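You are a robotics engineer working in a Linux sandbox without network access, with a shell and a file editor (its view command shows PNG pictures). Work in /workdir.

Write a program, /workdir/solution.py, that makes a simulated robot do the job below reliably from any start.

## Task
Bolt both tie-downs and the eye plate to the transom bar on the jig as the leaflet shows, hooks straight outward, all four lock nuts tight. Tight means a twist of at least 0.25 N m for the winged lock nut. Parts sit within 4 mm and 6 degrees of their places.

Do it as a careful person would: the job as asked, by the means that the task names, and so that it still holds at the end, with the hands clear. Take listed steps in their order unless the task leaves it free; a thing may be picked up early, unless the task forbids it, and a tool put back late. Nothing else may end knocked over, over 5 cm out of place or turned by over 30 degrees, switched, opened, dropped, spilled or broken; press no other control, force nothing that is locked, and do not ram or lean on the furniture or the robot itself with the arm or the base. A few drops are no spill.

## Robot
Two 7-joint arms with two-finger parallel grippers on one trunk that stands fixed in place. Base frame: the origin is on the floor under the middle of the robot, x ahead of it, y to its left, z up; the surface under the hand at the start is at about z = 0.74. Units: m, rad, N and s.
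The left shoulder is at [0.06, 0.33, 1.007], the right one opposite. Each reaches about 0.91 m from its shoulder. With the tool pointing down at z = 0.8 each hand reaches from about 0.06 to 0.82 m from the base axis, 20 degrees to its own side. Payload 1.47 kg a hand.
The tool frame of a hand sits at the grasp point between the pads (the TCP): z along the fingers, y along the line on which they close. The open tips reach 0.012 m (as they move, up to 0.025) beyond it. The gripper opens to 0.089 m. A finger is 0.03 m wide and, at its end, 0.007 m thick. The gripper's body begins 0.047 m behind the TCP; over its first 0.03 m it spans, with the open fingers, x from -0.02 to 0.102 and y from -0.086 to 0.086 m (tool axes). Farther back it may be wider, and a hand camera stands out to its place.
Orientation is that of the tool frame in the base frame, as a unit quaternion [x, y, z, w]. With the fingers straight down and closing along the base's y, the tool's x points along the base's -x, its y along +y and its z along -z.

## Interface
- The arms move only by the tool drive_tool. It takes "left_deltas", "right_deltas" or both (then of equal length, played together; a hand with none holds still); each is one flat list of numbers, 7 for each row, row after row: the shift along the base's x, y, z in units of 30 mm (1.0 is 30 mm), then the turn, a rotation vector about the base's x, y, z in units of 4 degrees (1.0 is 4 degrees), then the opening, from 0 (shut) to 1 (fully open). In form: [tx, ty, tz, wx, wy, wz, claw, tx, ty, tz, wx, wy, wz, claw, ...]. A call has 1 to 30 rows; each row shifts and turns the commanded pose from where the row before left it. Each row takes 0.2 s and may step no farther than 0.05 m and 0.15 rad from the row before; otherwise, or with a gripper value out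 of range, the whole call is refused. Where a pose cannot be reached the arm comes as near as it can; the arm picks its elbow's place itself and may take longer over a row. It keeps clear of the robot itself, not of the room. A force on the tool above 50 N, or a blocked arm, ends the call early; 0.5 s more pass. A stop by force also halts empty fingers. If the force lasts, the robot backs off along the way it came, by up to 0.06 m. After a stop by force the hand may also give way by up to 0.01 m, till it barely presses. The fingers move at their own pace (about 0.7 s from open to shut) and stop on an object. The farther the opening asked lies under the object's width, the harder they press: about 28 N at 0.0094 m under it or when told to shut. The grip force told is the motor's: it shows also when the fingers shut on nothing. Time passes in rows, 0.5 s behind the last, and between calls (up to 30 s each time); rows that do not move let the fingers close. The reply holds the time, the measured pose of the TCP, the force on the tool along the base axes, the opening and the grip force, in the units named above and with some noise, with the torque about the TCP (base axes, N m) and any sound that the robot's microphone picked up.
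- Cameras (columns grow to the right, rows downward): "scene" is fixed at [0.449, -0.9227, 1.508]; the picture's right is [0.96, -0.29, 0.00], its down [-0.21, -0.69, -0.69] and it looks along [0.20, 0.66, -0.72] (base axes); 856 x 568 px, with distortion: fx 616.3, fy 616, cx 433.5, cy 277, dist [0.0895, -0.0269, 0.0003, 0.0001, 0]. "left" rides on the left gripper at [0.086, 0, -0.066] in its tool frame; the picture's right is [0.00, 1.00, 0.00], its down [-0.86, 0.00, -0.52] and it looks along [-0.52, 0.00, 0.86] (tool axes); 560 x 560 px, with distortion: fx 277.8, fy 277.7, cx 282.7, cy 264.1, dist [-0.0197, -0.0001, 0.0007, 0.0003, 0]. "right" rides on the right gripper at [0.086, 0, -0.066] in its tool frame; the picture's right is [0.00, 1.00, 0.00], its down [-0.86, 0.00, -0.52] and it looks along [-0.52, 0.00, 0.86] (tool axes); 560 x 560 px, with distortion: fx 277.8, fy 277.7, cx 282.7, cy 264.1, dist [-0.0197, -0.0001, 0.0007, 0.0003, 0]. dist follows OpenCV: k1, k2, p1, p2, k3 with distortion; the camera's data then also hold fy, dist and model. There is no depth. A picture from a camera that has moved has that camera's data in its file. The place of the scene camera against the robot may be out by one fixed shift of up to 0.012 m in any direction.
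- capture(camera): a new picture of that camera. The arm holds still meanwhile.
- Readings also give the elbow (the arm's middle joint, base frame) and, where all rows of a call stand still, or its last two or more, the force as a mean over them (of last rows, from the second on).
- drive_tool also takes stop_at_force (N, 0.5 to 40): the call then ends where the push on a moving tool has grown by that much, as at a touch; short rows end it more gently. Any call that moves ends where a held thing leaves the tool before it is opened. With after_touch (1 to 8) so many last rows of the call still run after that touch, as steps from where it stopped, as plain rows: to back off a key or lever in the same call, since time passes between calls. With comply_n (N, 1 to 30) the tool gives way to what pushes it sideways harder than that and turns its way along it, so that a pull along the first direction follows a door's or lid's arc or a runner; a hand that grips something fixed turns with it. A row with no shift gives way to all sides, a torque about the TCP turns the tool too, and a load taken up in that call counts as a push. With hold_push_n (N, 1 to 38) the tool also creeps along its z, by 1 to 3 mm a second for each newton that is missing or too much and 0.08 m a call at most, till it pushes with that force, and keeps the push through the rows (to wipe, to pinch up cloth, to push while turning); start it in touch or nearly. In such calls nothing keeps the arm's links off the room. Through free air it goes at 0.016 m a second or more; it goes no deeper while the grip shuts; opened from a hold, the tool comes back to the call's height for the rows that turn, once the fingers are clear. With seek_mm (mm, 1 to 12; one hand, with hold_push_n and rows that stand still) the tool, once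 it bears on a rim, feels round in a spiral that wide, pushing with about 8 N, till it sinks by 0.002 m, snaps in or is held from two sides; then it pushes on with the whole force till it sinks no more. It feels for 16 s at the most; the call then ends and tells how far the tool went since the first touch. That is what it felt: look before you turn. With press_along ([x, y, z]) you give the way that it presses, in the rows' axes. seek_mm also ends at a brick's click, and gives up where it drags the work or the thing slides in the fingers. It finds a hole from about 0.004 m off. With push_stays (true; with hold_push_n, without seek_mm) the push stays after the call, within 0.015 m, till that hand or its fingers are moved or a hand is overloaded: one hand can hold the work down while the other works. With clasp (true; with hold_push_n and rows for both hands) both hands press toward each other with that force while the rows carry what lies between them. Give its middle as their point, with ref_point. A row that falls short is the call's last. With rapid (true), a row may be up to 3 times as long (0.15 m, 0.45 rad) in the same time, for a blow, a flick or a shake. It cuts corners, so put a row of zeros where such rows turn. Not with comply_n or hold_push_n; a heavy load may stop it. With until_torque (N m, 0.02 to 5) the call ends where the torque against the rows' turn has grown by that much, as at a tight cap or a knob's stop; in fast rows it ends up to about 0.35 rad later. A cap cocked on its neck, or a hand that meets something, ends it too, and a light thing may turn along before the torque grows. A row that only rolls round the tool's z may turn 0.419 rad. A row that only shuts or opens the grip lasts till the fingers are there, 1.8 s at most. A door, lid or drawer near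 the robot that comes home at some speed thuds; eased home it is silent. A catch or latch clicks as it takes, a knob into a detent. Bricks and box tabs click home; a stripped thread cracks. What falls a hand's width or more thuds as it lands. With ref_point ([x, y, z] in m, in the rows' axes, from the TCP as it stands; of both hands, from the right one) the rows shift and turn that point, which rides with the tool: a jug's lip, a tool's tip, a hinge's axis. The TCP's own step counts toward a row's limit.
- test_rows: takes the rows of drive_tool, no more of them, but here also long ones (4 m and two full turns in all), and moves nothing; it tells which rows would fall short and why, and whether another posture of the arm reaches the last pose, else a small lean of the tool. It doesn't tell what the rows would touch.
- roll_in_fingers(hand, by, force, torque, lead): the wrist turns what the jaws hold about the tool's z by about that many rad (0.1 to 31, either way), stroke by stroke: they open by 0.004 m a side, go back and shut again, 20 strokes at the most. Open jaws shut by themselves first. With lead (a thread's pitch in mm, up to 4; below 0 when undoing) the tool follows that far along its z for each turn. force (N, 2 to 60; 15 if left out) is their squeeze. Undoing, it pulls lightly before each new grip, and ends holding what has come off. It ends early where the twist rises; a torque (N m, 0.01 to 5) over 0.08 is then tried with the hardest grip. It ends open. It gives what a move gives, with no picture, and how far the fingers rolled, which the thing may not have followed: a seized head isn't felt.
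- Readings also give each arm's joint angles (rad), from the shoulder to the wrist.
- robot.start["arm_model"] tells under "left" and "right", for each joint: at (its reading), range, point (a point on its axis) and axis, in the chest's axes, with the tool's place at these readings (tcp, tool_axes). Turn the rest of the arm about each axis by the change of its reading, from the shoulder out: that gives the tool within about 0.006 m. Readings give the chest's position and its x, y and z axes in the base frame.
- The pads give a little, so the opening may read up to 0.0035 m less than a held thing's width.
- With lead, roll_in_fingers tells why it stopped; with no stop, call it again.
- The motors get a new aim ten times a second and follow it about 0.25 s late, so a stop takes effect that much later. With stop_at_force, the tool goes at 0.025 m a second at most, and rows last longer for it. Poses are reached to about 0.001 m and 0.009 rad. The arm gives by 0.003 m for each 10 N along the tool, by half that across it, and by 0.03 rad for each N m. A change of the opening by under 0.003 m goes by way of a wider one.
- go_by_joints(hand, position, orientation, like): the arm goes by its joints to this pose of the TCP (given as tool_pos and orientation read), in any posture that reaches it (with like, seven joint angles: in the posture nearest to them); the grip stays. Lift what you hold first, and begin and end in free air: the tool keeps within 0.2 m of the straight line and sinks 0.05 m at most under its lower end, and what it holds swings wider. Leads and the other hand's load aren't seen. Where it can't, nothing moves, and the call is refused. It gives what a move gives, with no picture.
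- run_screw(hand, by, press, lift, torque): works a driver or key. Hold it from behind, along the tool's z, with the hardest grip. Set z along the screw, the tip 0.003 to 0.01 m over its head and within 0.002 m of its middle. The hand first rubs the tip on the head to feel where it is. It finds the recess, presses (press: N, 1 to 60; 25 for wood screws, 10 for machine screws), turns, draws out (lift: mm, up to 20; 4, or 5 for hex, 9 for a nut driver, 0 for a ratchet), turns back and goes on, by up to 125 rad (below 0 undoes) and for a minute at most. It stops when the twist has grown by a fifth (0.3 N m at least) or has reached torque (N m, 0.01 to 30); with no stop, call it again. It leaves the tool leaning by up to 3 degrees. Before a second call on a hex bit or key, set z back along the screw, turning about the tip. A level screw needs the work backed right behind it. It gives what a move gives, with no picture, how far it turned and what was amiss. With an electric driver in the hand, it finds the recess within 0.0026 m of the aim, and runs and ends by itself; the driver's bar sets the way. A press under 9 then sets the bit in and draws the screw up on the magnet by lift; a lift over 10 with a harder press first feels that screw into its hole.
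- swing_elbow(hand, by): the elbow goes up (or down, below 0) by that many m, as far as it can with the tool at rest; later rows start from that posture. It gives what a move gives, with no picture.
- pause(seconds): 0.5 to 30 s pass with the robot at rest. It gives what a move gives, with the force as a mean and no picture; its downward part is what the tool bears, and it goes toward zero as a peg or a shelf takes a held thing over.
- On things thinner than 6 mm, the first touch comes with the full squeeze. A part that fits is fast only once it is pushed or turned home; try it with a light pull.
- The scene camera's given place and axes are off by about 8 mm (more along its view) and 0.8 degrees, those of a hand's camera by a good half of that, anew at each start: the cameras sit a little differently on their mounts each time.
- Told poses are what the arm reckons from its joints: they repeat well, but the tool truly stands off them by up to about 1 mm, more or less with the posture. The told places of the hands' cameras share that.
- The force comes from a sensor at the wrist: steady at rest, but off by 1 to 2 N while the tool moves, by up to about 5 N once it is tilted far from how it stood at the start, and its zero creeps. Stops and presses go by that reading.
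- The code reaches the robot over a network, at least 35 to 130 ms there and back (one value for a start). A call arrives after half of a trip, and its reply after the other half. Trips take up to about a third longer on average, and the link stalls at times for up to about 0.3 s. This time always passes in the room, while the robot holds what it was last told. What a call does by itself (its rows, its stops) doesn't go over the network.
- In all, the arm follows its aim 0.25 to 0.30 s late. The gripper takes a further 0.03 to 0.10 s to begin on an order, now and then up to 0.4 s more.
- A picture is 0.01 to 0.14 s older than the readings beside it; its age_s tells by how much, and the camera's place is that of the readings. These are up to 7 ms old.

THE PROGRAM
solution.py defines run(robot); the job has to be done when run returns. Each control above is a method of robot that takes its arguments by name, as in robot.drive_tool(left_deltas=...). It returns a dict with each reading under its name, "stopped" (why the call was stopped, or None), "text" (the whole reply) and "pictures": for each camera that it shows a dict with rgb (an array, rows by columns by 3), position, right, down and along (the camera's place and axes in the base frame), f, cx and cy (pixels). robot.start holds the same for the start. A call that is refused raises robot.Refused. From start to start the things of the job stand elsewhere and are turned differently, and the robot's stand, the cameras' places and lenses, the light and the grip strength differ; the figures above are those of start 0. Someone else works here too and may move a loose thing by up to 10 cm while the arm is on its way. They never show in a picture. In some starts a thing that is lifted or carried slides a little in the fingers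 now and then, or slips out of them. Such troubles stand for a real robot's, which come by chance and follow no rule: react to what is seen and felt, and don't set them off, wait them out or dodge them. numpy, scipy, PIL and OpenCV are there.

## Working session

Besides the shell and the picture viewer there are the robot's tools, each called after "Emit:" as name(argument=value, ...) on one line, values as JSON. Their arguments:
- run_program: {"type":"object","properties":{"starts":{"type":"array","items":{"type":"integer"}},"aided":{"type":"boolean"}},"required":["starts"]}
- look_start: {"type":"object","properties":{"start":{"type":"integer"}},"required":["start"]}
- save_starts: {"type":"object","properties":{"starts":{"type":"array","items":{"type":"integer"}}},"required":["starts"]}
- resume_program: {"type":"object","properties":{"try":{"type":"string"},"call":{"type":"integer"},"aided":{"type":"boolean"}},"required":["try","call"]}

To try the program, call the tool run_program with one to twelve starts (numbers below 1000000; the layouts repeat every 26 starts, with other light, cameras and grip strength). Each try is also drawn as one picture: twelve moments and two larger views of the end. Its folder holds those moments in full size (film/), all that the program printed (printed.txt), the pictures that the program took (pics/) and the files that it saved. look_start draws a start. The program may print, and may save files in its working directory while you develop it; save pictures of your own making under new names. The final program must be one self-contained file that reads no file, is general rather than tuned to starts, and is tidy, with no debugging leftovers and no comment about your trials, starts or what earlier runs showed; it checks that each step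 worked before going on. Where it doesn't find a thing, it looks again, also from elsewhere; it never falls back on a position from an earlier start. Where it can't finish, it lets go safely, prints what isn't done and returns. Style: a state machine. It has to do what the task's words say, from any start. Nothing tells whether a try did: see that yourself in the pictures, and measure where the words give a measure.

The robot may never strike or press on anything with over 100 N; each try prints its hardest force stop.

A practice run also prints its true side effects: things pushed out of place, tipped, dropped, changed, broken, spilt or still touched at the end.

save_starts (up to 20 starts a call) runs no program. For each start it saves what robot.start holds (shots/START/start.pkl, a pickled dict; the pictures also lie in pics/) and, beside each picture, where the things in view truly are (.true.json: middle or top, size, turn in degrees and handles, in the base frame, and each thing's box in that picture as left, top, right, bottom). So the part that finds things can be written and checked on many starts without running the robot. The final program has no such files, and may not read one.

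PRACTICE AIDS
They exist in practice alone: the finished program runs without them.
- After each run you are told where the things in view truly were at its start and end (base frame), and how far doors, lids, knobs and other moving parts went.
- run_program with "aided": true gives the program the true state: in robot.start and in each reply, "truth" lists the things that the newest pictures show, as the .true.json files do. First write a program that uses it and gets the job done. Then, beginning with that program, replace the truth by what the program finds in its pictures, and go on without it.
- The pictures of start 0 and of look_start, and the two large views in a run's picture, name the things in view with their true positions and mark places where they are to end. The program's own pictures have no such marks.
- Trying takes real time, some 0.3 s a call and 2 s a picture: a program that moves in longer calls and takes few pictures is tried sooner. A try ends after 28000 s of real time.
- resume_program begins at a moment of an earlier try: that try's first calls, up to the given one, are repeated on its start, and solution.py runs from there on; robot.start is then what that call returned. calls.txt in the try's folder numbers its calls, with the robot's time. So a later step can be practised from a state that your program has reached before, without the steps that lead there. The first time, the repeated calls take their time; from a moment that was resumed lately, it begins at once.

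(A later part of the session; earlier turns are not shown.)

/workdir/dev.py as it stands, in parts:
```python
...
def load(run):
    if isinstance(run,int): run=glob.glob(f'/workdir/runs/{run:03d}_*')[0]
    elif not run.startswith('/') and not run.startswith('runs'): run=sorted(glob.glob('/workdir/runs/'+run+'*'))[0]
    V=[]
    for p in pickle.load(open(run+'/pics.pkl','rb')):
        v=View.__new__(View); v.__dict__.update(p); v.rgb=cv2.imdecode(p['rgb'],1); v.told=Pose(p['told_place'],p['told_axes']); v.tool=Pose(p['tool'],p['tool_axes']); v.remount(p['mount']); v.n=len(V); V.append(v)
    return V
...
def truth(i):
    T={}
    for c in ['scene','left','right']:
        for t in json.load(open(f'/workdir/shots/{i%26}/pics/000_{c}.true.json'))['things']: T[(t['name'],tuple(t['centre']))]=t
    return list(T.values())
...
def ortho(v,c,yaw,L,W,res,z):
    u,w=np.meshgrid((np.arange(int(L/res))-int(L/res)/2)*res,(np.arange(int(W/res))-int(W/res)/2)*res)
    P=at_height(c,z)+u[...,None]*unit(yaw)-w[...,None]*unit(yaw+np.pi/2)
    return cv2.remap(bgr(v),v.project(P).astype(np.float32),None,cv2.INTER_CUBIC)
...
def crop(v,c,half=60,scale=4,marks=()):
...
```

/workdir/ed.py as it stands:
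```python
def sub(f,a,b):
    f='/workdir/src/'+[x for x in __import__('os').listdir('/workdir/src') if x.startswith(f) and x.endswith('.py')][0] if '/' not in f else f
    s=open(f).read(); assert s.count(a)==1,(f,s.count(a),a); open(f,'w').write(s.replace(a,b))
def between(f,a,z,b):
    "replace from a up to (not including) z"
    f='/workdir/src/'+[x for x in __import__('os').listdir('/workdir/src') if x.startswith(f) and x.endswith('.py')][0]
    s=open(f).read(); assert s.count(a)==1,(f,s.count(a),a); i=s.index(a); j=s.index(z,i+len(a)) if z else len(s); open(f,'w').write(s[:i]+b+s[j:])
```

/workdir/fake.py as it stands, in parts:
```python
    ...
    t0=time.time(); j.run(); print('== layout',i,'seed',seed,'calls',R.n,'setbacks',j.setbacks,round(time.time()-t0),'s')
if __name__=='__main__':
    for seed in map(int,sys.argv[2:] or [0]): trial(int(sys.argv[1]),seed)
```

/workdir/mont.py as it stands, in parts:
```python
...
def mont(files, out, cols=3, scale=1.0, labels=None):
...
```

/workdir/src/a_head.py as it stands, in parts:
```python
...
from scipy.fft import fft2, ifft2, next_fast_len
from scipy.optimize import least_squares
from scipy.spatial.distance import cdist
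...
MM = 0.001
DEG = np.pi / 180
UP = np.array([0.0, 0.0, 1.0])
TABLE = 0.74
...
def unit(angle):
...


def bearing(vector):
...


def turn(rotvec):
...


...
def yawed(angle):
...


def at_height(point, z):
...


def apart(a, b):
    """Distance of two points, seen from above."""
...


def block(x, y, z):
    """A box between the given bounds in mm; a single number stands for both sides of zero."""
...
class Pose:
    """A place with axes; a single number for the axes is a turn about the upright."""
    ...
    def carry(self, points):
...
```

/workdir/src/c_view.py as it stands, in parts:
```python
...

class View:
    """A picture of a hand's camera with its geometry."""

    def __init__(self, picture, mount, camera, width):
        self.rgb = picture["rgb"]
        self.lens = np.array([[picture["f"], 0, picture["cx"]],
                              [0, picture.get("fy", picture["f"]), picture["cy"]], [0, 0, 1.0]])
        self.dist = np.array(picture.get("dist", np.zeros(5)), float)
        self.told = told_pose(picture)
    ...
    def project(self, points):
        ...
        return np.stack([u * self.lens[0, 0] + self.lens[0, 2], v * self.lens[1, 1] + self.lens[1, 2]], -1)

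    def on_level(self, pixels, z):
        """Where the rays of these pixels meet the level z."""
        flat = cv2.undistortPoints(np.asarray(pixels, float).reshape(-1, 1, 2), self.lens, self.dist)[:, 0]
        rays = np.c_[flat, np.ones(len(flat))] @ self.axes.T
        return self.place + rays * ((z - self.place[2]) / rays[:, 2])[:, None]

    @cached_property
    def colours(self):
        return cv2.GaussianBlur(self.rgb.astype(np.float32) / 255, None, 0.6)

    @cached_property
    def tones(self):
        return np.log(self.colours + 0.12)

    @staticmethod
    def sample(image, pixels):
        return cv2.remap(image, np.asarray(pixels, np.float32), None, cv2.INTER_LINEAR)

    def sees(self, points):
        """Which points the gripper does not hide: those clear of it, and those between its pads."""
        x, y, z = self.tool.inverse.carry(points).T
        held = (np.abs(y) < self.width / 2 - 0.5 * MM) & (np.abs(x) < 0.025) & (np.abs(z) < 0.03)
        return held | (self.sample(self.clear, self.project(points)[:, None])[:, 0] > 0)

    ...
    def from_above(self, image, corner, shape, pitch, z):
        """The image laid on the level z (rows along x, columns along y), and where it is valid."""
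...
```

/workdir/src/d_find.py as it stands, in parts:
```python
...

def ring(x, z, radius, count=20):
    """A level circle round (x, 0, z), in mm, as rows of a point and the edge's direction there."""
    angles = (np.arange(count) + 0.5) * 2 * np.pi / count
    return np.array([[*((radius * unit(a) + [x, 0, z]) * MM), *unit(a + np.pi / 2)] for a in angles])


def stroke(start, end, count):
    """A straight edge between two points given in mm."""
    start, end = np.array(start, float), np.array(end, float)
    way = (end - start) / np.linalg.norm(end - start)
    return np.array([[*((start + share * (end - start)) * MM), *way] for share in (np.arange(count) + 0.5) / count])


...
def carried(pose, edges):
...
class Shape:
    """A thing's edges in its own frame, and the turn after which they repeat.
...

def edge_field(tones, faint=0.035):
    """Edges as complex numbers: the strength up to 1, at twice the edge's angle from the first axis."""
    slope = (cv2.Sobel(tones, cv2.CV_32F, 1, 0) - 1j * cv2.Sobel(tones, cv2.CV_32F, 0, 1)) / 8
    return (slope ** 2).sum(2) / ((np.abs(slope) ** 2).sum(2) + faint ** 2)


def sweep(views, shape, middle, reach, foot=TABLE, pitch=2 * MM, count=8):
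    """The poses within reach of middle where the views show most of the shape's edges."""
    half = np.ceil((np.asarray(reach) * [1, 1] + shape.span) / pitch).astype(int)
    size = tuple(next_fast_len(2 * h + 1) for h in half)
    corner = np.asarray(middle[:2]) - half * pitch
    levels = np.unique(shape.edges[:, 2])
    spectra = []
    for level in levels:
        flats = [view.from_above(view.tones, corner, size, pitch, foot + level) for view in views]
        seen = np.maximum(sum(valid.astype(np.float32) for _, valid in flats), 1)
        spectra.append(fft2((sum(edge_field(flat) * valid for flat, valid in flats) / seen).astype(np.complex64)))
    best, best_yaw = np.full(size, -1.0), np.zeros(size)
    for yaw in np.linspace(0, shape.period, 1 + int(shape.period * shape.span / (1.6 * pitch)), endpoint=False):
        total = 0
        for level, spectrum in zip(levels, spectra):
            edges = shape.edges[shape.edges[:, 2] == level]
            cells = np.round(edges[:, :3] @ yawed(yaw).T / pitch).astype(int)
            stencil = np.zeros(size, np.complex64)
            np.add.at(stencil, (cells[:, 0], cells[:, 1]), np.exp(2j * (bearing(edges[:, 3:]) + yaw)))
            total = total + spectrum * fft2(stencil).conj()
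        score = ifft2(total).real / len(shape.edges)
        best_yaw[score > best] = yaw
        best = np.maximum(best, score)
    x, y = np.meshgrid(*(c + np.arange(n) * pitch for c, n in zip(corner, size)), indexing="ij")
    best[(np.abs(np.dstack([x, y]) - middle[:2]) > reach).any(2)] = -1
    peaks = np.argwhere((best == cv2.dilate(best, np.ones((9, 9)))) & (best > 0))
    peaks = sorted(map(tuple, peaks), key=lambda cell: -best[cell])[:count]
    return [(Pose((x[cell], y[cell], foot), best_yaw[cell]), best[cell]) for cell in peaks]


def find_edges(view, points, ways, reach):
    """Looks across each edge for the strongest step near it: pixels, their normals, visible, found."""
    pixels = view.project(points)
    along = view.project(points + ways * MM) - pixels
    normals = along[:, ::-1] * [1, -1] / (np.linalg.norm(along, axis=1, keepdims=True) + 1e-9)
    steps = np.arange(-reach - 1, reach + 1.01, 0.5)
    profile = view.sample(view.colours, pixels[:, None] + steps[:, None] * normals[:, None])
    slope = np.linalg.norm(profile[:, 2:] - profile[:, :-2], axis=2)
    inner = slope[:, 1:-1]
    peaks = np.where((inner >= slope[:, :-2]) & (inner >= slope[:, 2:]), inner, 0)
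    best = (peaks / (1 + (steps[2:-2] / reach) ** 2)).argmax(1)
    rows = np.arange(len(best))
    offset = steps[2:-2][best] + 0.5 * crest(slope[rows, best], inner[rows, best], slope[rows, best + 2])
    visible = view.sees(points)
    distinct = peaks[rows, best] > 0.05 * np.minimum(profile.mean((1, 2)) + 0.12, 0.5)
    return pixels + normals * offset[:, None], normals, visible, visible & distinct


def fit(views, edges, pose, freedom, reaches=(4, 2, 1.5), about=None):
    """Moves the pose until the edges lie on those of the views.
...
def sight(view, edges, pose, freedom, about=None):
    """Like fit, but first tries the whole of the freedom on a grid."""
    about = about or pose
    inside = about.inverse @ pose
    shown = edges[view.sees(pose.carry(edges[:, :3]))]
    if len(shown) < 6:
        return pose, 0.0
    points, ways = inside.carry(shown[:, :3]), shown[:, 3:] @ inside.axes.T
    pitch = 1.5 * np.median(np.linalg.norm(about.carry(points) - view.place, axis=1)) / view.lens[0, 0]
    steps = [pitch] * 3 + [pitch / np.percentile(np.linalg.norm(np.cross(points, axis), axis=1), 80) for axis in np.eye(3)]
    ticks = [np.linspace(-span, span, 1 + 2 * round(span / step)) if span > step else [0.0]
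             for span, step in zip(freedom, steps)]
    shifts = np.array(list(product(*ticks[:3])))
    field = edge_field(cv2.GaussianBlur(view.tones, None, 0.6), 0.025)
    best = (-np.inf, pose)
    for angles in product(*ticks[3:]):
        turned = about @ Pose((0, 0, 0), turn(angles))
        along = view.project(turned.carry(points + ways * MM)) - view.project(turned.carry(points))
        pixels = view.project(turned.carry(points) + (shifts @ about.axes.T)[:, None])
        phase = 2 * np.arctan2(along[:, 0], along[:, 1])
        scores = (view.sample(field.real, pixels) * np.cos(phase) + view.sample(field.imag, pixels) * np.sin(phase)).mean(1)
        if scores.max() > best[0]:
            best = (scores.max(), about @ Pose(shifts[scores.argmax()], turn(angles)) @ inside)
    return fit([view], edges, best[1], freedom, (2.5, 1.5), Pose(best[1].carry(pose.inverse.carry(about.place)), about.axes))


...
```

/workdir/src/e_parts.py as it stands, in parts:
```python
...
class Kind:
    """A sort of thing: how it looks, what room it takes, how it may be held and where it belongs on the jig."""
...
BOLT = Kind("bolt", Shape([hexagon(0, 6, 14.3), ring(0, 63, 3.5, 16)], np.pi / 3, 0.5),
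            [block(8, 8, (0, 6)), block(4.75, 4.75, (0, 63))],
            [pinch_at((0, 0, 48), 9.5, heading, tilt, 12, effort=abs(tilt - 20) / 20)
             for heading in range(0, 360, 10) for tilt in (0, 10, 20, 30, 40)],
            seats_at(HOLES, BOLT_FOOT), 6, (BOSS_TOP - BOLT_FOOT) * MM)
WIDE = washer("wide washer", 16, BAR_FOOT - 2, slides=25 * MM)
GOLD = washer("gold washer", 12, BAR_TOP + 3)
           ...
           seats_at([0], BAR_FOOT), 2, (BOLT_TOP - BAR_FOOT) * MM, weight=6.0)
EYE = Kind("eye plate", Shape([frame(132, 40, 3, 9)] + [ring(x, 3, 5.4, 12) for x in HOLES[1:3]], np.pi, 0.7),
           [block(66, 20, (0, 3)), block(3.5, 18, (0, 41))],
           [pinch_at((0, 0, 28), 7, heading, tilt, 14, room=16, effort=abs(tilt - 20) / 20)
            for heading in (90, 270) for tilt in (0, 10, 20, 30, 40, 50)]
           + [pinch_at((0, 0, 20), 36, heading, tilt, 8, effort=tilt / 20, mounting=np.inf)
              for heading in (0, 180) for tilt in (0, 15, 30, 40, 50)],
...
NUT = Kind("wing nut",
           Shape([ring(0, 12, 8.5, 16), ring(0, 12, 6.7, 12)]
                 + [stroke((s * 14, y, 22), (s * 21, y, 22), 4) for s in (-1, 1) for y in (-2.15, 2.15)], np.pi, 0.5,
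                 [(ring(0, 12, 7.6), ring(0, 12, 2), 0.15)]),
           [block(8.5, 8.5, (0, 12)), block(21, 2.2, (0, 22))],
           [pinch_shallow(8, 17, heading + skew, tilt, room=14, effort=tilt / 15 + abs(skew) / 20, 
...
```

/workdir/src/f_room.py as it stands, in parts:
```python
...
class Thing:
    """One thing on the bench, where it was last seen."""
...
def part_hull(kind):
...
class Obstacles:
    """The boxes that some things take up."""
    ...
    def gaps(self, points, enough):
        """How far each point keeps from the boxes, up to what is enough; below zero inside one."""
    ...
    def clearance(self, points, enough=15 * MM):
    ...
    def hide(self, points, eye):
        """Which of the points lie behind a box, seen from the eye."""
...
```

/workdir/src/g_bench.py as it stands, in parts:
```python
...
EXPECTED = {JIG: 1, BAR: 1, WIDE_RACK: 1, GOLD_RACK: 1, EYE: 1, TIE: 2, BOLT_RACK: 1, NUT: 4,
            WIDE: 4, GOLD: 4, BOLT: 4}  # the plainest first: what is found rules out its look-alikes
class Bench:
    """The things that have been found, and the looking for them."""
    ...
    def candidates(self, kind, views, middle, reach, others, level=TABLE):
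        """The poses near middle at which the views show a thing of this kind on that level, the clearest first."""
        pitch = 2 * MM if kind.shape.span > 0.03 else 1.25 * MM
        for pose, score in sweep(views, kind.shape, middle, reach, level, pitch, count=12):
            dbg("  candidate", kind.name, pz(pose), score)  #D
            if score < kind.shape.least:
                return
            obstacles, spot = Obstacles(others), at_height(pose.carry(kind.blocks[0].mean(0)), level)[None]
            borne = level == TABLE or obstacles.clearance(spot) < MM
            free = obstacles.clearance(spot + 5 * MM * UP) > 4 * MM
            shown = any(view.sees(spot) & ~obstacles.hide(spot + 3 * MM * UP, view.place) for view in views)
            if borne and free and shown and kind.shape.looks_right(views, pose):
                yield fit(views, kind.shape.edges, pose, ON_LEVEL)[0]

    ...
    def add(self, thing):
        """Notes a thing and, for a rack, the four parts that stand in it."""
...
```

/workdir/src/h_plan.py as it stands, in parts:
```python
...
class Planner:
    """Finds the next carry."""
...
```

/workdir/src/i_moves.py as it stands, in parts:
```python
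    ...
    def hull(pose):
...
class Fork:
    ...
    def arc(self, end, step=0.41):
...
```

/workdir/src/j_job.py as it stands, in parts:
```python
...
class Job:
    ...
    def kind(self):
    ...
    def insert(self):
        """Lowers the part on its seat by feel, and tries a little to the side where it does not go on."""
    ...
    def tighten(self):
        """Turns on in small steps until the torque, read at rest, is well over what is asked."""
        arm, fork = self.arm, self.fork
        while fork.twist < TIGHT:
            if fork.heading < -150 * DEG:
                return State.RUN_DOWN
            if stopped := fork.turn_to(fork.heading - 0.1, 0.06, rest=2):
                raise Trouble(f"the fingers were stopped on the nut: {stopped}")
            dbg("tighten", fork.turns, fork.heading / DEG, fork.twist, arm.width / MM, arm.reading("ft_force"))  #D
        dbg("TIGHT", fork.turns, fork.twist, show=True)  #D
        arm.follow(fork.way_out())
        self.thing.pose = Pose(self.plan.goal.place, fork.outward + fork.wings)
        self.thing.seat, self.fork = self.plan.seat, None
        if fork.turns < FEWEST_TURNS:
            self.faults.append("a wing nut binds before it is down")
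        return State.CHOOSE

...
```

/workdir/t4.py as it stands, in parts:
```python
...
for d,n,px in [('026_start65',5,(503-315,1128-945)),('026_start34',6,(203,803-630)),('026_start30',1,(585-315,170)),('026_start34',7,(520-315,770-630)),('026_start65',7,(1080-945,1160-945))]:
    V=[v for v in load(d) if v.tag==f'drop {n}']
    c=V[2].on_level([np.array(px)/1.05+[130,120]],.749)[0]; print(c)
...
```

View /workdir/view/a.png

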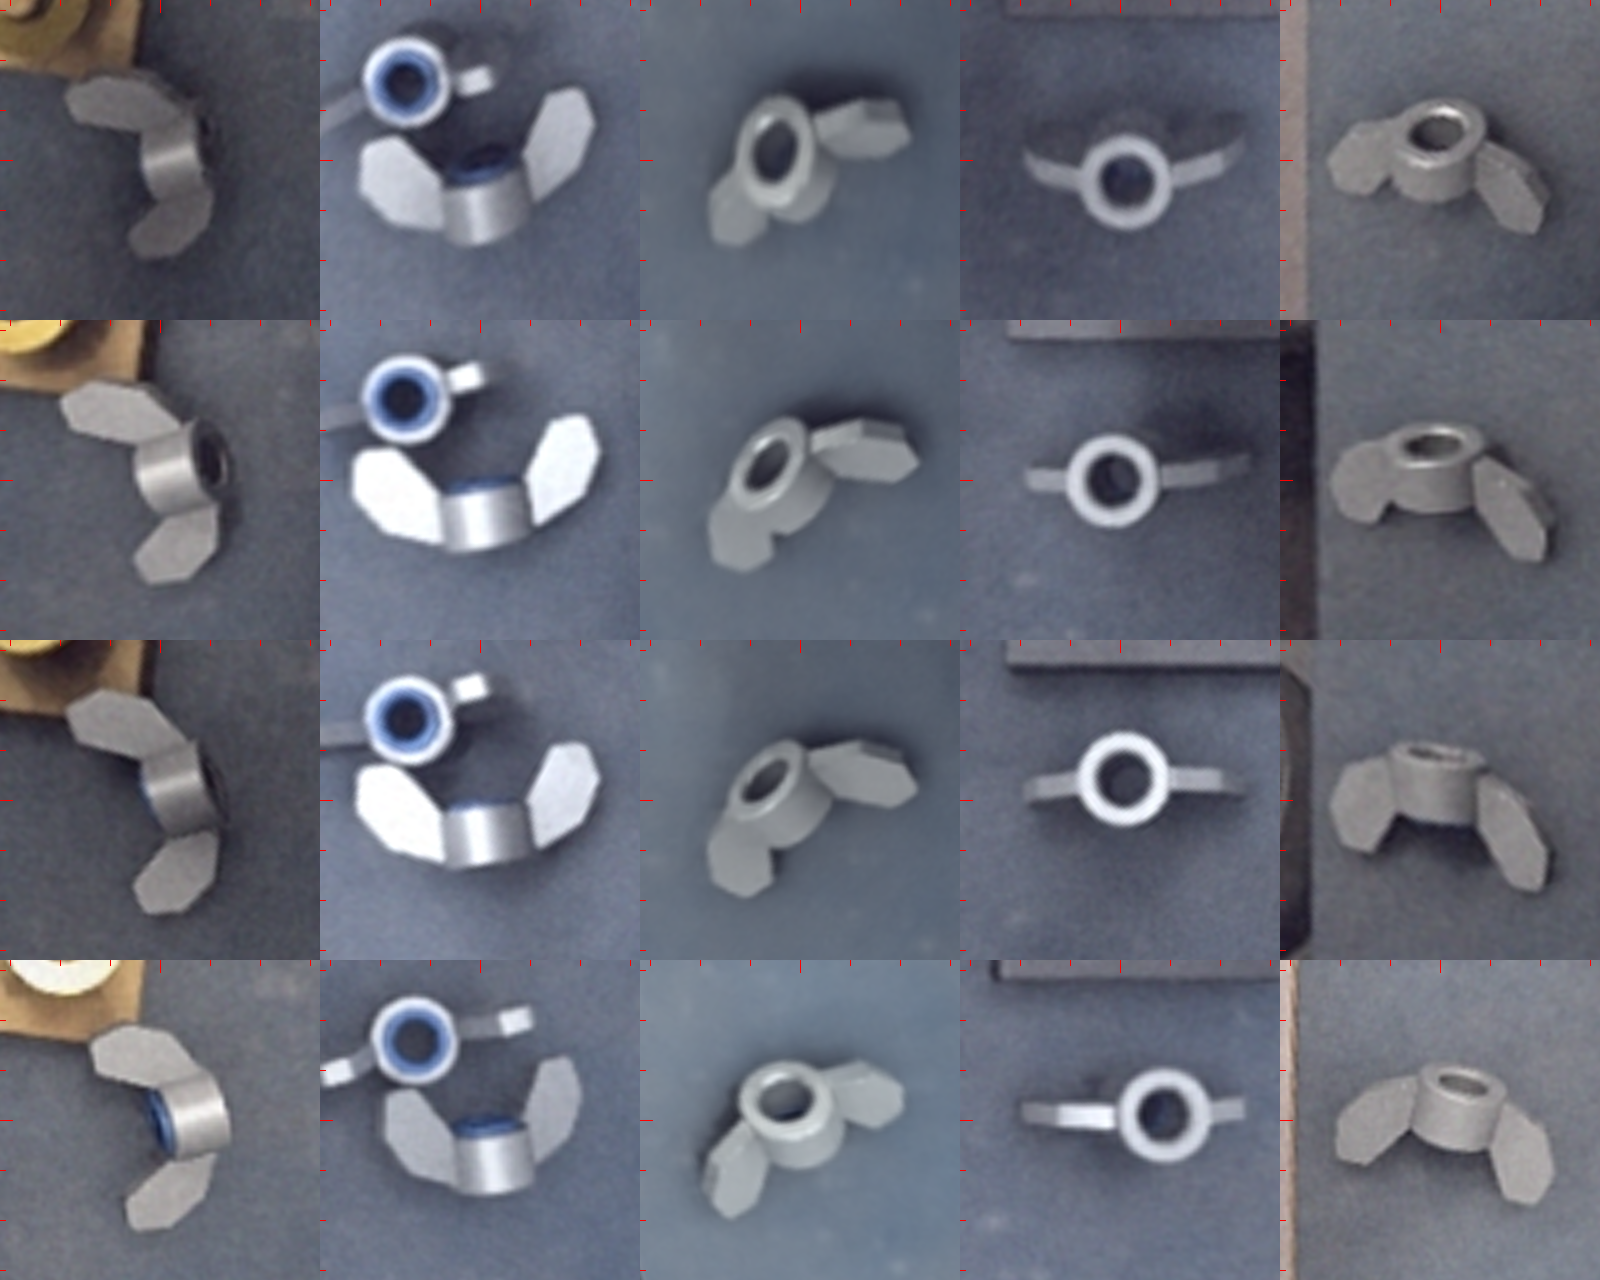

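```bash
cd /workdir; export OMP_NUM_THREADS=1; python3 - <<'EOF'
from dev import *
S={}
for i in range(26):
    for t in truth(i): S.setdefault(t['name'],set()).add(tuple(t['size']))
for k,v in S.items(): print(k,sorted(v)[:3])
EOF
grep -h '] grip [0-9.]* 42.00' runs/02*/log.txt | head; python3 - <<'EOF'
import sys; sys.path.insert(0,'/workdir')
from dev import *
I=[]
for d in sorted(glob.glob('runs/026*')):
    R=pickle.load(open(d+'/drops.pkl','rb')); V=load(d); prev=[]
    for n,(k,at,ax,seen,things) in enumerate(R):
        U={tuple(np.round(s['centre'],3)):s for s in seen}
        known=[p for kk,p,a,s in things if kk==k]+prev
        new=sorted([s for c,s in U.items() if all(apart(c,p)>0.006 for p in known)],key=lambda s:apart(s['centre'],at))[:1]
        prev+=[s['centre'] for s in new]
        if new and k!='wing nut' and (10<new[0]['tilt']<170 or .75<new[0]['centre'][2]<.755):
            v=[v for v in V if v.tag==f'drop {n}'][2]; im=crop(v,new[0]['centre'],52 if k!='eye plate' else 104,3 if k!='eye plate' else 1.5)[:312,:312].copy(); cv2.putText(im,f'{d[-2:]}.{n} t{new[0]["tilt"]}',(4,16),0,.55,(0,0,255),2); I.append(im)
mont(I,'view/a.png',5)
EOF
```

```text
short hex bolt [(0.014, 0.016, 0.063)]
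wide backing washer [(0.03, 0.032, 0.002)]
small gold washer [(0.023, 0.024, 0.002)]
transom bar [(0.52, 0.05, 0.038)]
gold eye plate [(0.132, 0.04, 0.041)]
retractable tie-down [(0.216, 0.056, 0.062)]
[696 1264s] grip 44.60 42.00 [0.7 0.2 0.9] 27.7
[589 994s] grip 44.80 42.00 [0.3 0.7 0.2] 27.5
[366 603s] grip 44.80 42.00 [-0.1  0.6 -0.4] 27.9
[578 940s] grip 44.80 42.00 [0.3 0.8 0.4] 27.7
[388 645s] grip 44.90 42.00 [ 0.  -0.2  0.2] 19.5
[441 773s] grip 44.80 42.00 [-0.4  0.4 -0.4] 27.6
[365 623s] grip 44.80 42.00 [-1.2  1.3  0.1] 28.5
```

View /workdir/view/a.png

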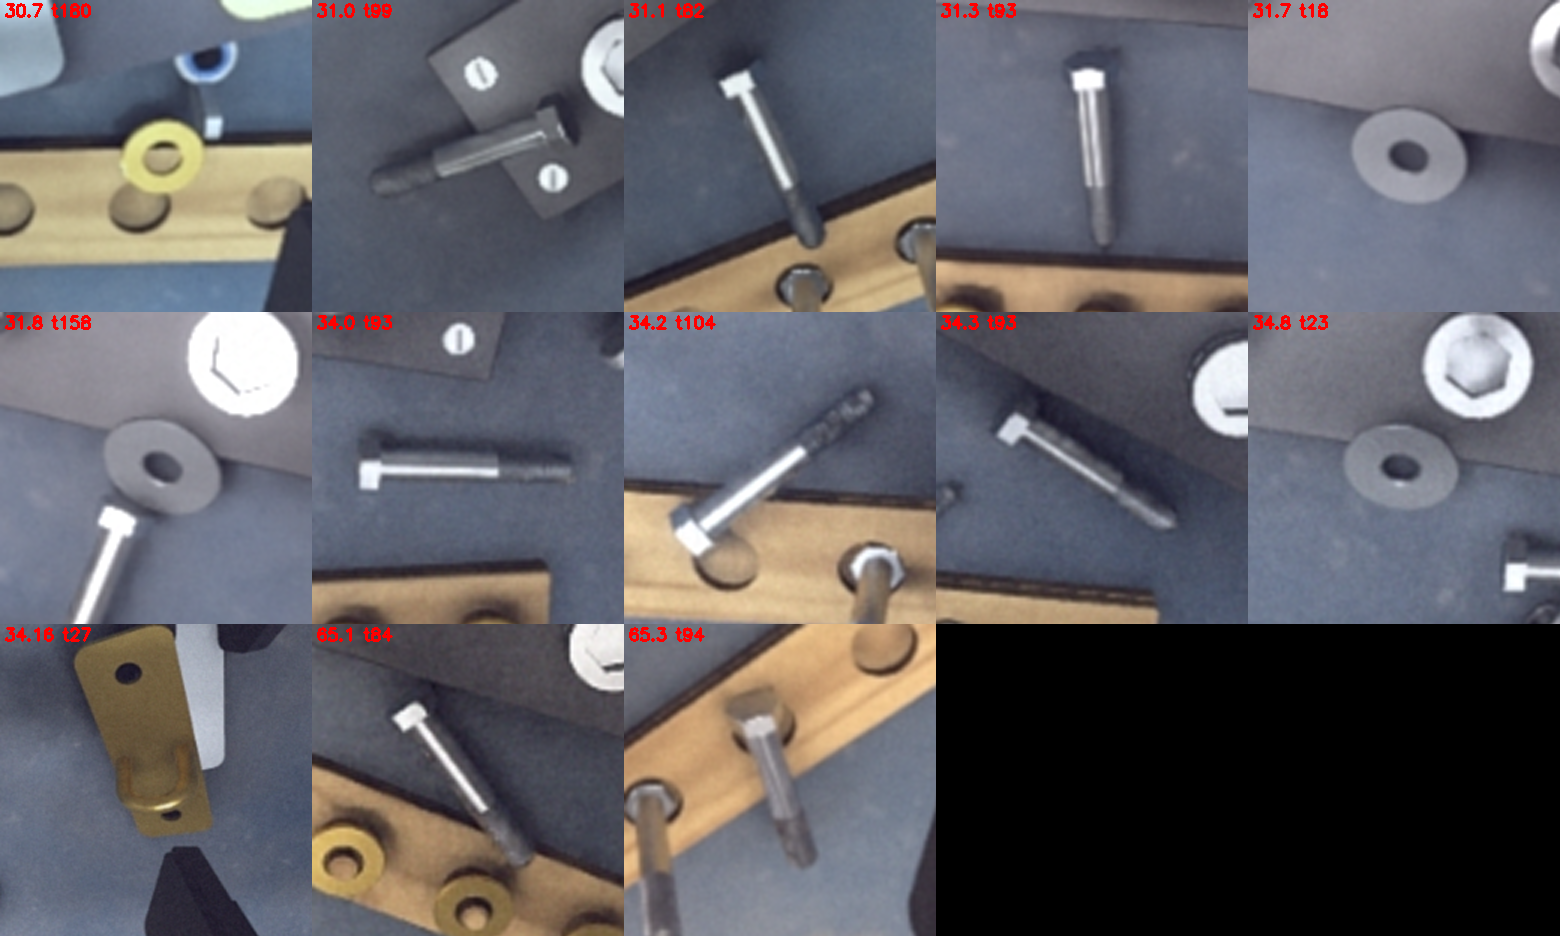

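```bash
cd /workdir; export OMP_NUM_THREADS=1; mkdir -p old/v3; cp src/*.py old/v3/
cat > e1.py <<'EOF'
from ed import *
# ---- d_find
between('d_','def ring(','def stroke(','''def ring(x, z, radius, count=20, arc=(0, 360)):
    """A level circle round (x, 0, z), in mm, as rows of a point and the edge's direction there."""
    angles = (arc[0] + (np.arange(count) + 0.5) / count * (arc[1] - arc[0])) * DEG
    return np.array([[*((radius * unit(a) + [x, 0, z]) * MM), *unit(a + np.pi / 2)] for a in angles])


''')
between('d_','def sweep(','def find_edges(','''def sweep(views, shape, middle, reach, feet, count, obstacles=None):
    """The poses within reach of middle, on each of the levels feet, where the views show most of the shape's edges."""
    pitch = 2 * MM if shape.span > 0.04 else 1.25 * MM
    half = np.ceil((np.asarray(reach) * [1, 1] + shape.span) / pitch).astype(int)
    size = tuple(next_fast_len(2 * h + 1) for h in half)
    corner = np.asarray(middle[:2]) - half * pitch
    x, y = np.meshgrid(*(c + np.arange(n) * pitch for c, n in zip(corner, size)), indexing="ij")

    @cache
    def spectrum(z):
        total, seen = 0, 0
        for view in views:
            flat, valid = view.from_above(view.tones, corner, size, pitch, z)
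            if obstacles:
                spots = np.dstack([x, y, np.full(size, z + 4 * MM)])[::4, ::4]
                hidden = obstacles.hide(spots.reshape(-1, 3), view.place).reshape(spots.shape[:2])
                valid = valid & ~hidden.repeat(4, 0).repeat(4, 1)[:size[0], :size[1]]
            total, seen = total + edge_field(flat) * valid, seen + valid
        return fft2((total / np.maximum(seen, 1)).astype(np.complex64))

    best, best_yaw = np.full((len(feet), *size), -1.0), np.zeros((len(feet), *size))
    for yaw in np.linspace(0, shape.period, 1 + int(shape.period * shape.span / (1.6 * pitch)), endpoint=False):
        totals = np.zeros(best.shape, np.complex64)
        for level in np.unique(shape.edges[:, 2]):
            edges = shape.edges[shape.edges[:, 2] == level]
            cells = np.round(edges[:, :3] @ yawed(yaw).T / pitch).astype(int)
            stencil = np.zeros(size, np.complex64)
            np.add.at(stencil, (cells[:, 0], cells[:, 1]), np.exp(2j * (bearing(edges[:, 3:]) + yaw)))
            totals += np.array([spectrum(round(foot + level, 4)) for foot in feet]) * fft2(stencil).conj()
        score = ifft2(totals).real / len(shape.edges)
        best_yaw[score > best] = yaw
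        best = np.maximum(best, score)
    best[:, (np.abs(np.dstack([x, y]) - middle[:2]) > reach).any(2)] = -1
    peaks = np.argwhere((best == maximum_filter(best, (1, 9, 9))) & (best > 0))
    peaks = sorted(map(tuple, peaks), key=lambda cell: -best[cell])[:count]
    return [(Pose((x[i, j], y[i, j], feet[k]), best_yaw[k, i, j]), best[k, i, j]) for k, i, j in peaks]


def agreement(view, points, ways, shifts=np.zeros(3)):
    """How clearly the view shows an edge that runs this way, at each of the points."""
    along = view.project(points + ways * MM) - view.project(points)
    phase = 2 * np.arctan2(along[:, 0], along[:, 1])
    pixels = view.project(points + shifts.reshape(-1, 1, 3))
    return view.sample(view.edges[0], pixels) * np.cos(phase) + view.sample(view.edges[1], pixels) * np.sin(phase)


''')
between('d_','def edge_field(','def sweep(','')
between('d_','    field = edge_field(cv2','        if scores.max()','''    best = (-np.inf, pose)
    for angles in product(*ticks[3:]):
        turned = about @ Pose((0, 0, 0), turn(angles))
        scores = agreement(view, turned.carry(points), ways @ turned.axes.T, shifts @ about.axes.T).mean(1)
''')
sub('c_','''class View:''','''def edge_field(tones, faint=0.035):
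    """Edges as complex numbers: the strength up to 1, at twice the edge's angle from the first axis."""
    slope = (cv2.Sobel(tones, cv2.CV_32F, 1, 0) - 1j * cv2.Sobel(tones, cv2.CV_32F, 0, 1)) / 8
    return (slope ** 2).sum(2) / ((np.abs(slope) ** 2).sum(2) + faint ** 2)


class View:''')
sub('c_','''    @staticmethod
''','''    @cached_property
    def edges(self):
        field = edge_field(cv2.GaussianBlur(self.tones, None, 0.6), 0.025)
        return field.real.copy(), field.imag.copy()

    @staticmethod
''')
sub('a_','from scipy.optimize','from scipy.ndimage import maximum_filter\nfrom scipy.optimize')
sub('g_','''        pitch = 2 * MM if kind.shape.span > 0.03 else 1.25 * MM
        for pose, score in sweep(views, kind.shape, middle, reach, level, pitch, count=12):''','''        for pose, score in sweep(views, kind.shape, middle, reach, [level], 12):''')
EOF
python3 e1.py; cat > t5.py <<'EOF'
from dev import *
import multiprocessing as mp
def outline(corners,spacing=3):
    return np.vstack([stroke(a,b,round(np.linalg.norm(np.subtract(a,b))/spacing)) for a,b in zip(corners,corners[1:])])
WING=((9,2),(19.7,6.7),(23.5,13.5),(21.5,21.6),(15.5,21.6),(9,11))
NUT_SIDE=[outline([(s*x,2.15,z) for x,z in WING]) for s in(-1,1)]+[ring(0,z,8.5,6,(30,150)) for z in (0,12)]
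NUT_FOOT=[ring(0,0,8.5,16),ring(0,0,4.7,10)]
NUT_BACK=[stroke((s*11,y,3),(s*20,y,7),4) for s in(-1,1) for y in(-2.15,2.15)]
BOLT_SIDE=[stroke((0,s*r,a),(0,s*r,b),n) for s in(-1,1) for r,a,b,n in((5,9,40,9),(4.4,44,58,4),(8,1,5,3))]+[ring(0,z,r,n,(120,240)) for z,r,n in((0,7.5,6),(6,7.5,6),(41.5,4.75,4),(63,2.5,3))]
NUT.blocks=[block(8.5,8.5,(0,12)),block(23,2.2,(7,22))]
def R(*a): return Rotation.from_euler('zxy',a,degrees=True).as_matrix()
POST={BOLT:[(BOLT_SIDE,R(0,0,p)) for p in(82,93,104)],
 NUT:[(NUT_SIDE,R(r,90,0)) for r in(-16,16)]+[(NUT_SIDE[:2]+NUT_FOOT,R(0,123,0)),(NUT_FOOT+NUT_BACK,R(0,180,0))],
 WIDE:[([WIDE.shape.edges],R(0,0,p)) for p in(20,40,60,75)],GOLD:[([GOLD.shape.edges],R(0,0,p)) for p in(20,40,60,75)],
 EYE:[([EYE.shape.edges],R(0,*p)) for p in((0,10),(0,22),(20,0))]}
def search(B,kind,views,middle,reach,log=None):
    O=Obstacles(B.things); hull=part_hull(kind)
    near=np.hypot(*(O.middles-middle).T[:2])<reach+O.extents[:,:2].max(1)
    broad=O.halves[:,:2].min(1)>0.012
    feet=sorted({TABLE,*(TABLE+np.round(((O.middles+O.extents)[near&broad,2]-TABLE)/(3*MM))*3*MM)}); feet=[f for f in feet if f<TABLE+.066]
    C=[]
    for n,(edges,axes) in enumerate([([kind.shape.edges],np.eye(3))]+POST[kind]):
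        edges=np.vstack(edges); laid=hull@axes.T; posture=Pose(-at_height(laid.mean(0),laid[:,2].min()),axes)
        flat=carried(posture,edges); flat[:,2]=np.round(flat[:,2]/(3*MM))*3*MM
        for pose,score in sweep(views,Shape([flat],2*np.pi if n else kind.shape.period,0),middle,reach,feet,60,O):
            pose=pose@posture; g=O.gaps(pose.carry(edges[:,:3]),.01); h=pose.carry(hull)
            if g.min()>-3*MM and np.median(g)>1*MM and min(O.clearance(h),h[:,2].min()-TABLE)<3*MM: C.append((score,n,pose,edges))
    C=sorted(C,key=lambda c:-c[0])[:14]; out=[]
    for score,n,pose,edges in C:
        mid=Pose(pose.carry(edges[:,:3].mean(0)),pose.axes)
        free=[4*MM]*3+[12*DEG,12*DEG,0 if kind in(BOLT,WIDE,GOLD) else 12*DEG]
        p,sup=fit(views,edges,pose,free,about=mid)
        pts,ways=np.hsplit(carried(p,edges),2)
        A=np.concatenate([agreement(v,pts,ways)[0][v.sees(pts)&~O.hide(pts+2*MM*UP,v.place)] for v in views])
        out.append((A.sum()/max(len(A),1.5*len(edges)),score,sup,n,p,edges))
    return sorted(out,key=lambda c:-c[0])
def cases():
    for d in sorted(glob.glob('runs/026*')):
        for n,r in enumerate(pickle.load(open(d+'/drops.pkl','rb'))): yield d,n,r
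def one(a):
    d,n,(k,at,ax,seen,things)=a; K={k.name:k for k in EXPECTED}; kind=K[k]
    B=Bench(); B.things=[Thing(K[kk],Pose(p,x),seat=s) for kk,p,x,s in things if p[2]>0]
    V=[v for v in load(d) if v.tag==f'drop {n}']; views=[V[i] for i in(0,1,3,4)]; t0=time.time()
    out=search(B,kind,views,at,0.13)
    s=f'{d[-2:]}.{n} {time.time()-t0:.0f}s'; I=[]
    if not out: return s,[]
    top=out[0]; other=[o for o in out if apart(o[4].carry(part_hull(kind).mean(0)),top[4].carry(part_hull(kind).mean(0)))>.012 ][:1]; alt=[o for o in out[1:] if o not in other and o[4].axes[:,2]@top[4].axes[:,2]<.9 and apart(o[4].place,top[4].place)<.07][:1]
    for tag,o in zip(('','2nd','alt'),([top],other,alt)):
        for a,sc,sup,n2,p,e in o:
            c=p.carry([0,0,kind.blocks[-1][1,2]/2]); T=min(seen,key=lambda t:np.linalg.norm(t['centre']-c)) if seen else None; tilt=np.arccos(p.axes[2,2])/DEG
            s+=f' | {tag} {a:.2f} sw{sc:.2f} t{tilt:.0f}'+(f' T{np.round((T["centre"]-c)*1e3).astype(int)} t{T["tilt"]}' if T and np.linalg.norm(T['centre']-c)<.012 else ' ?')
            if not tag:
                im=crop(V[2],c,40,2.5,[p.carry(e[:,:3])])[:200,:200].copy(); cv2.putText(im,f'{d[-2:]}.{n} {a:.2f} t{tilt:.0f}',(2,14),0,.5,(0,255,255),1); I.append(im)
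    return s,I
if __name__=='__main__':
    with mp.Pool(2) as P: Rr=P.map(one,[c for c in cases() if any(k in c[2][0] for k in sys.argv[1:])],1)
    for s,_ in Rr: print(s.replace('[ ','[').replace('  ',' '))
    mont([i for _,I in Rr for i in I],'view/a.png',8)
EOF
time python3 t5.py bolt nut
```

```text
30.0 23s | 0.84 sw0.69 t2 ? | 2nd 0.76 sw0.58 t14 ? | alt 0.65 sw0.61 t168 ?
30.1 24s | 0.84 sw0.83 t0 ? | 2nd 0.83 sw0.56 t0 ? | alt 0.53 sw0.55 t177 ?
30.2 23s | 0.78 sw0.77 t1 ? | 2nd 0.43 sw0.42 t84 ? | alt 0.44 sw0.51 t166 ?
30.3 22s | 0.83 sw0.83 t0 ? | 2nd 0.83 sw0.78 t1 ? | alt 0.64 sw0.53 t172 ?
31.0 23s | 0.82 sw0.61 t0 T[0 0 1] t0 | 2nd 0.73 sw0.64 t0 T[0 -1 0] t0 | alt 0.42 sw0.44 t88 ?
31.1 21s | 0.78 sw0.53 t0 T[0 -1 1] t0 | 2nd 0.75 sw0.60 t0 T[-1 -1 0] t0 | alt 0.35 sw0.40 t72 ?
31.2 19s | 0.76 sw0.63 t0 T[-1 0 -1] t0 | 2nd 0.65 sw0.58 t0 T[-1 1 -1] t0
31.3 20s | 0.44 sw0.41 t94 ? | 2nd 0.44 sw0.47 t79 T[-1  3 -11] t93 | alt 0.39 sw0.37 t96 ?
31.4 18s | 0.83 sw0.71 t2 ? | 2nd 0.81 sw0.74 t0 ?
31.5 17s | 0.78 sw0.72 t0 ? | 2nd 0.68 sw0.58 t88 ? | alt 0.67 sw0.54 t88 ?
31.6 23s | 0.81 sw0.80 t1 ? | 2nd 0.80 sw0.40 t114 ? | alt 0.44 sw0.46 t164 ?
33.0 24s | 0.79 sw0.64 t1 ? | 2nd 0.57 sw0.43 t87 T[-1 2 -1] t90 | alt 0.57 sw0.51 t92 T[0 1 0] t90
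33.1 15s | 0.76 sw0.70 t0 T[-1 0 -1] t0 | 2nd 0.73 sw0.55 t0 ? | alt 0.45 sw0.49 t179 T[-1 0 1] t0
33.2 15s | 0.80 sw0.80 t0 ? | 2nd 0.80 sw0.77 t1 T[0 0 0] t0 | alt 0.51 sw0.48 t86 ?
34.0 20s | 0.48 sw0.58 t2 ? | 2nd 0.44 sw0.49 t1 ? | alt 0.41 sw0.47 t95 T[-3 -2 1] t93
34.1 20s | 0.75 sw0.54 t0 T[-1 -1 0] t0 | 2nd 0.68 sw0.52 t0 T[-1 -1 1] t0 | alt 0.57 sw0.42 t86 ?
34.2 19s | 0.69 sw0.53 t0 T[0 -2 1] t0 | 2nd 0.61 sw0.51 t0 T[-1 -1 0] t0 | alt 0.46 sw0.41 t97 ?
34.3 18s | 0.72 sw0.65 t0 T[0 -1 0] t0 | 2nd 0.39 sw0.38 t77 ? | alt 0.37 sw0.36 t83 T[-1 -2 1] t104
34.4 14s | 0.82 sw0.81 t1 ? | 2nd 0.81 sw0.55 t1 ? | alt 0.60 sw0.52 t175 ?
34.5 14s | 0.84 sw0.47 t83 ? | 2nd 0.83 sw0.58 t1 ? | alt 0.41 sw0.47 t4 ?
34.6 14s | 0.83 sw0.78 t1 ? | 2nd 0.82 sw0.62 t1 ? | alt 0.64 sw0.76 t87 ?
34.7 14s | 0.82 sw0.74 t93 ? | 2nd 0.79 sw0.72 t1 ? | alt 0.47 sw0.48 t96 ?
53.0 17s | 0.84 sw0.80 t1 ? | 2nd 0.74 sw0.56 t3 ? | alt 0.43 sw0.54 t172 ?
53.1 20s | 0.54 sw0.64 t2 ? | 2nd 0.44 sw0.46 t87 ? | alt 0.46 sw0.69 t161 ?
53.2 19s | 0.86 sw0.88 t1 ? | 2nd 0.44 sw0.45 t87 ? | alt 0.43 sw0.53 t174 ?
53.3 12s | 0.84 sw0.80 t0 ? | 2nd 0.68 sw0.65 t2 ? | alt 0.51 sw0.58 t176 ?
65.0 17s | 0.52 sw0.40 t1 ? | 2nd 0.47 sw0.52 t0 T[-2 -1 1] t0 | alt 0.24 sw0.35 t94 ?
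65.1 16s | 0.48 sw0.48 t0 T[-1 0 0] t0 | 2nd 0.39 sw0.42 t90 T[-1 -1 7] t84 | alt 0.36 sw0.37 t76 ?
65.2 18s | 0.69 sw0.59 t0 T[0 0 1] t0 | 2nd 0.49 sw0.60 t0 T[0 0 2] t0 | alt 0.34 sw0.39 t85 ?
65.3 16s | 0.60 sw0.54 t0 T[1 -1 0] t0 | 2nd 0.52 sw0.48 t0 T[1 -2 -1] t0 | alt 0.50 sw0.45 t93 T[2 -1 1] t94
65.4 14s | 0.67 sw0.74 t1 ? | 2nd 0.35 sw0.34 t105 ? | alt 0.59 sw0.48 t161 ?
65.5 15s | 0.82 sw0.65 t1 ? | 2nd 0.79 sw0.65 t1 ? | alt 0.62 sw0.49 t178 ?
65.6 15s | 0.80 sw0.73 t88 ? | 2nd 0.47 sw0.41 t9 ? | alt 0.42 sw0.43 t73 ?
65.7 13s | 0.69 sw0.59 t91 ? | 2nd 0.60 sw0.47 t109 ? | alt 0.41 sw0.42 t88 ?
real	5m19.735s
user	10m25.925s
sys	0m6.182s
```

```bash
cd /workdir; export OMP_NUM_THREADS=1; cat > lab.py <<'EOF'
from dev import *
NL={'30.0':(608,-252,123),'30.1':(580,-175,0),'30.2':(635,96,0),'30.3':(619,-163,0),'31.4':('px',165,150,0),'31.5':('px',245,265,90),'31.6':('px',225,197,0),'33.0':(607,-226,90),'33.1':(609,-446,0),'33.2':(580,-343,0),
'34.4':('px',150,35,0),'34.5':('px',233,233,90),'34.6':(604,-371,90),'34.7':(679,-312,180),'53.0':(674,-340,0),'53.1':(641,-225,123),'53.2':(579,-26,0),'53.3':(803,-275,0),'65.4':('px',262,145,0),'65.5':(656,-300,90),'65.6':('px',185,280,90),'65.7':(563,-267,123)}
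out=[]
for d in sorted(glob.glob('runs/026*')):
    R=pickle.load(open(d+'/drops.pkl','rb')); V=load(d); prev=[]
    for n,(k,at,ax,seen,things) in enumerate(R):
        name=f'{d[-2:]}.{n}'; W=[v for v in V if v.tag==f'drop {n}']
        if k=='wing nut':
            l=NL[name]; c=W[2].on_level([np.array(l[1:3])/1.05+[130,120]],.752)[0] if l[0]=='px' else np.array([l[0],l[1],750])*MM; tilt=l[-1]; yaw=None
        else:
            U={tuple(np.round(s['centre'],3)):s for s in seen}; known=[p for kk,p,a,s in things if kk==k]+[p for kk,p in prev if kk==k]
            s=sorted([s for c,s in U.items() if all(apart(c,p)>0.006 for p in known)],key=lambda s:apart(s['centre'],at))[0]; c=np.array(s['centre']); tilt=s['tilt']; yaw=s['yaw']
        out.append(dict(name=name,kind=k,at=at,centre=c,tilt=tilt,yaw=yaw,prev=list(prev),things=[t for t in things if t[1][2]>0],views=[{a:b for a,b in v.__dict__.items() if a not in('told','tool','truth')}|dict(tool=(v.tool.place,v.tool.axes)) for v in W]))
        prev.append((k,c))
os.makedirs('drops',exist_ok=True)
for o in out: pickle.dump(o,open(f'drops/{o["name"]}_{o["kind"].split()[0]}.pkl','wb'))
EOF
python3 lab.py; cat >> dev.py <<'EOF'
def drop_case(f):
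    o=pickle.load(open(f,'rb')); K={k.name:k for k in EXPECTED}; V=[]
    for p in o['views']:
        v=View.__new__(View); v.__dict__.update(p); v.tool=Pose(*p['tool']); V.append(v)
    B=Bench(); B.things=[Thing(K[kk],Pose(p,x),seat=s) for kk,p,x,s in o['things']]
    return o,K[o['kind']],B,V
EOF
python3 - <<'EOF'
from dev import *
I=[]
for f in sorted(glob.glob('drops/*bolt*')):
    o,K,B,V=drop_case(f)
    if o['tilt']>10: I.append(np.vstack([ortho(v,o['centre'],o['yaw']*DEG,.09,.045,.0004,o['centre'][2]) for v in V]))
cv2.imwrite('view/a.png',np.hstack(I))
EOF
```

```text
(no output)
```

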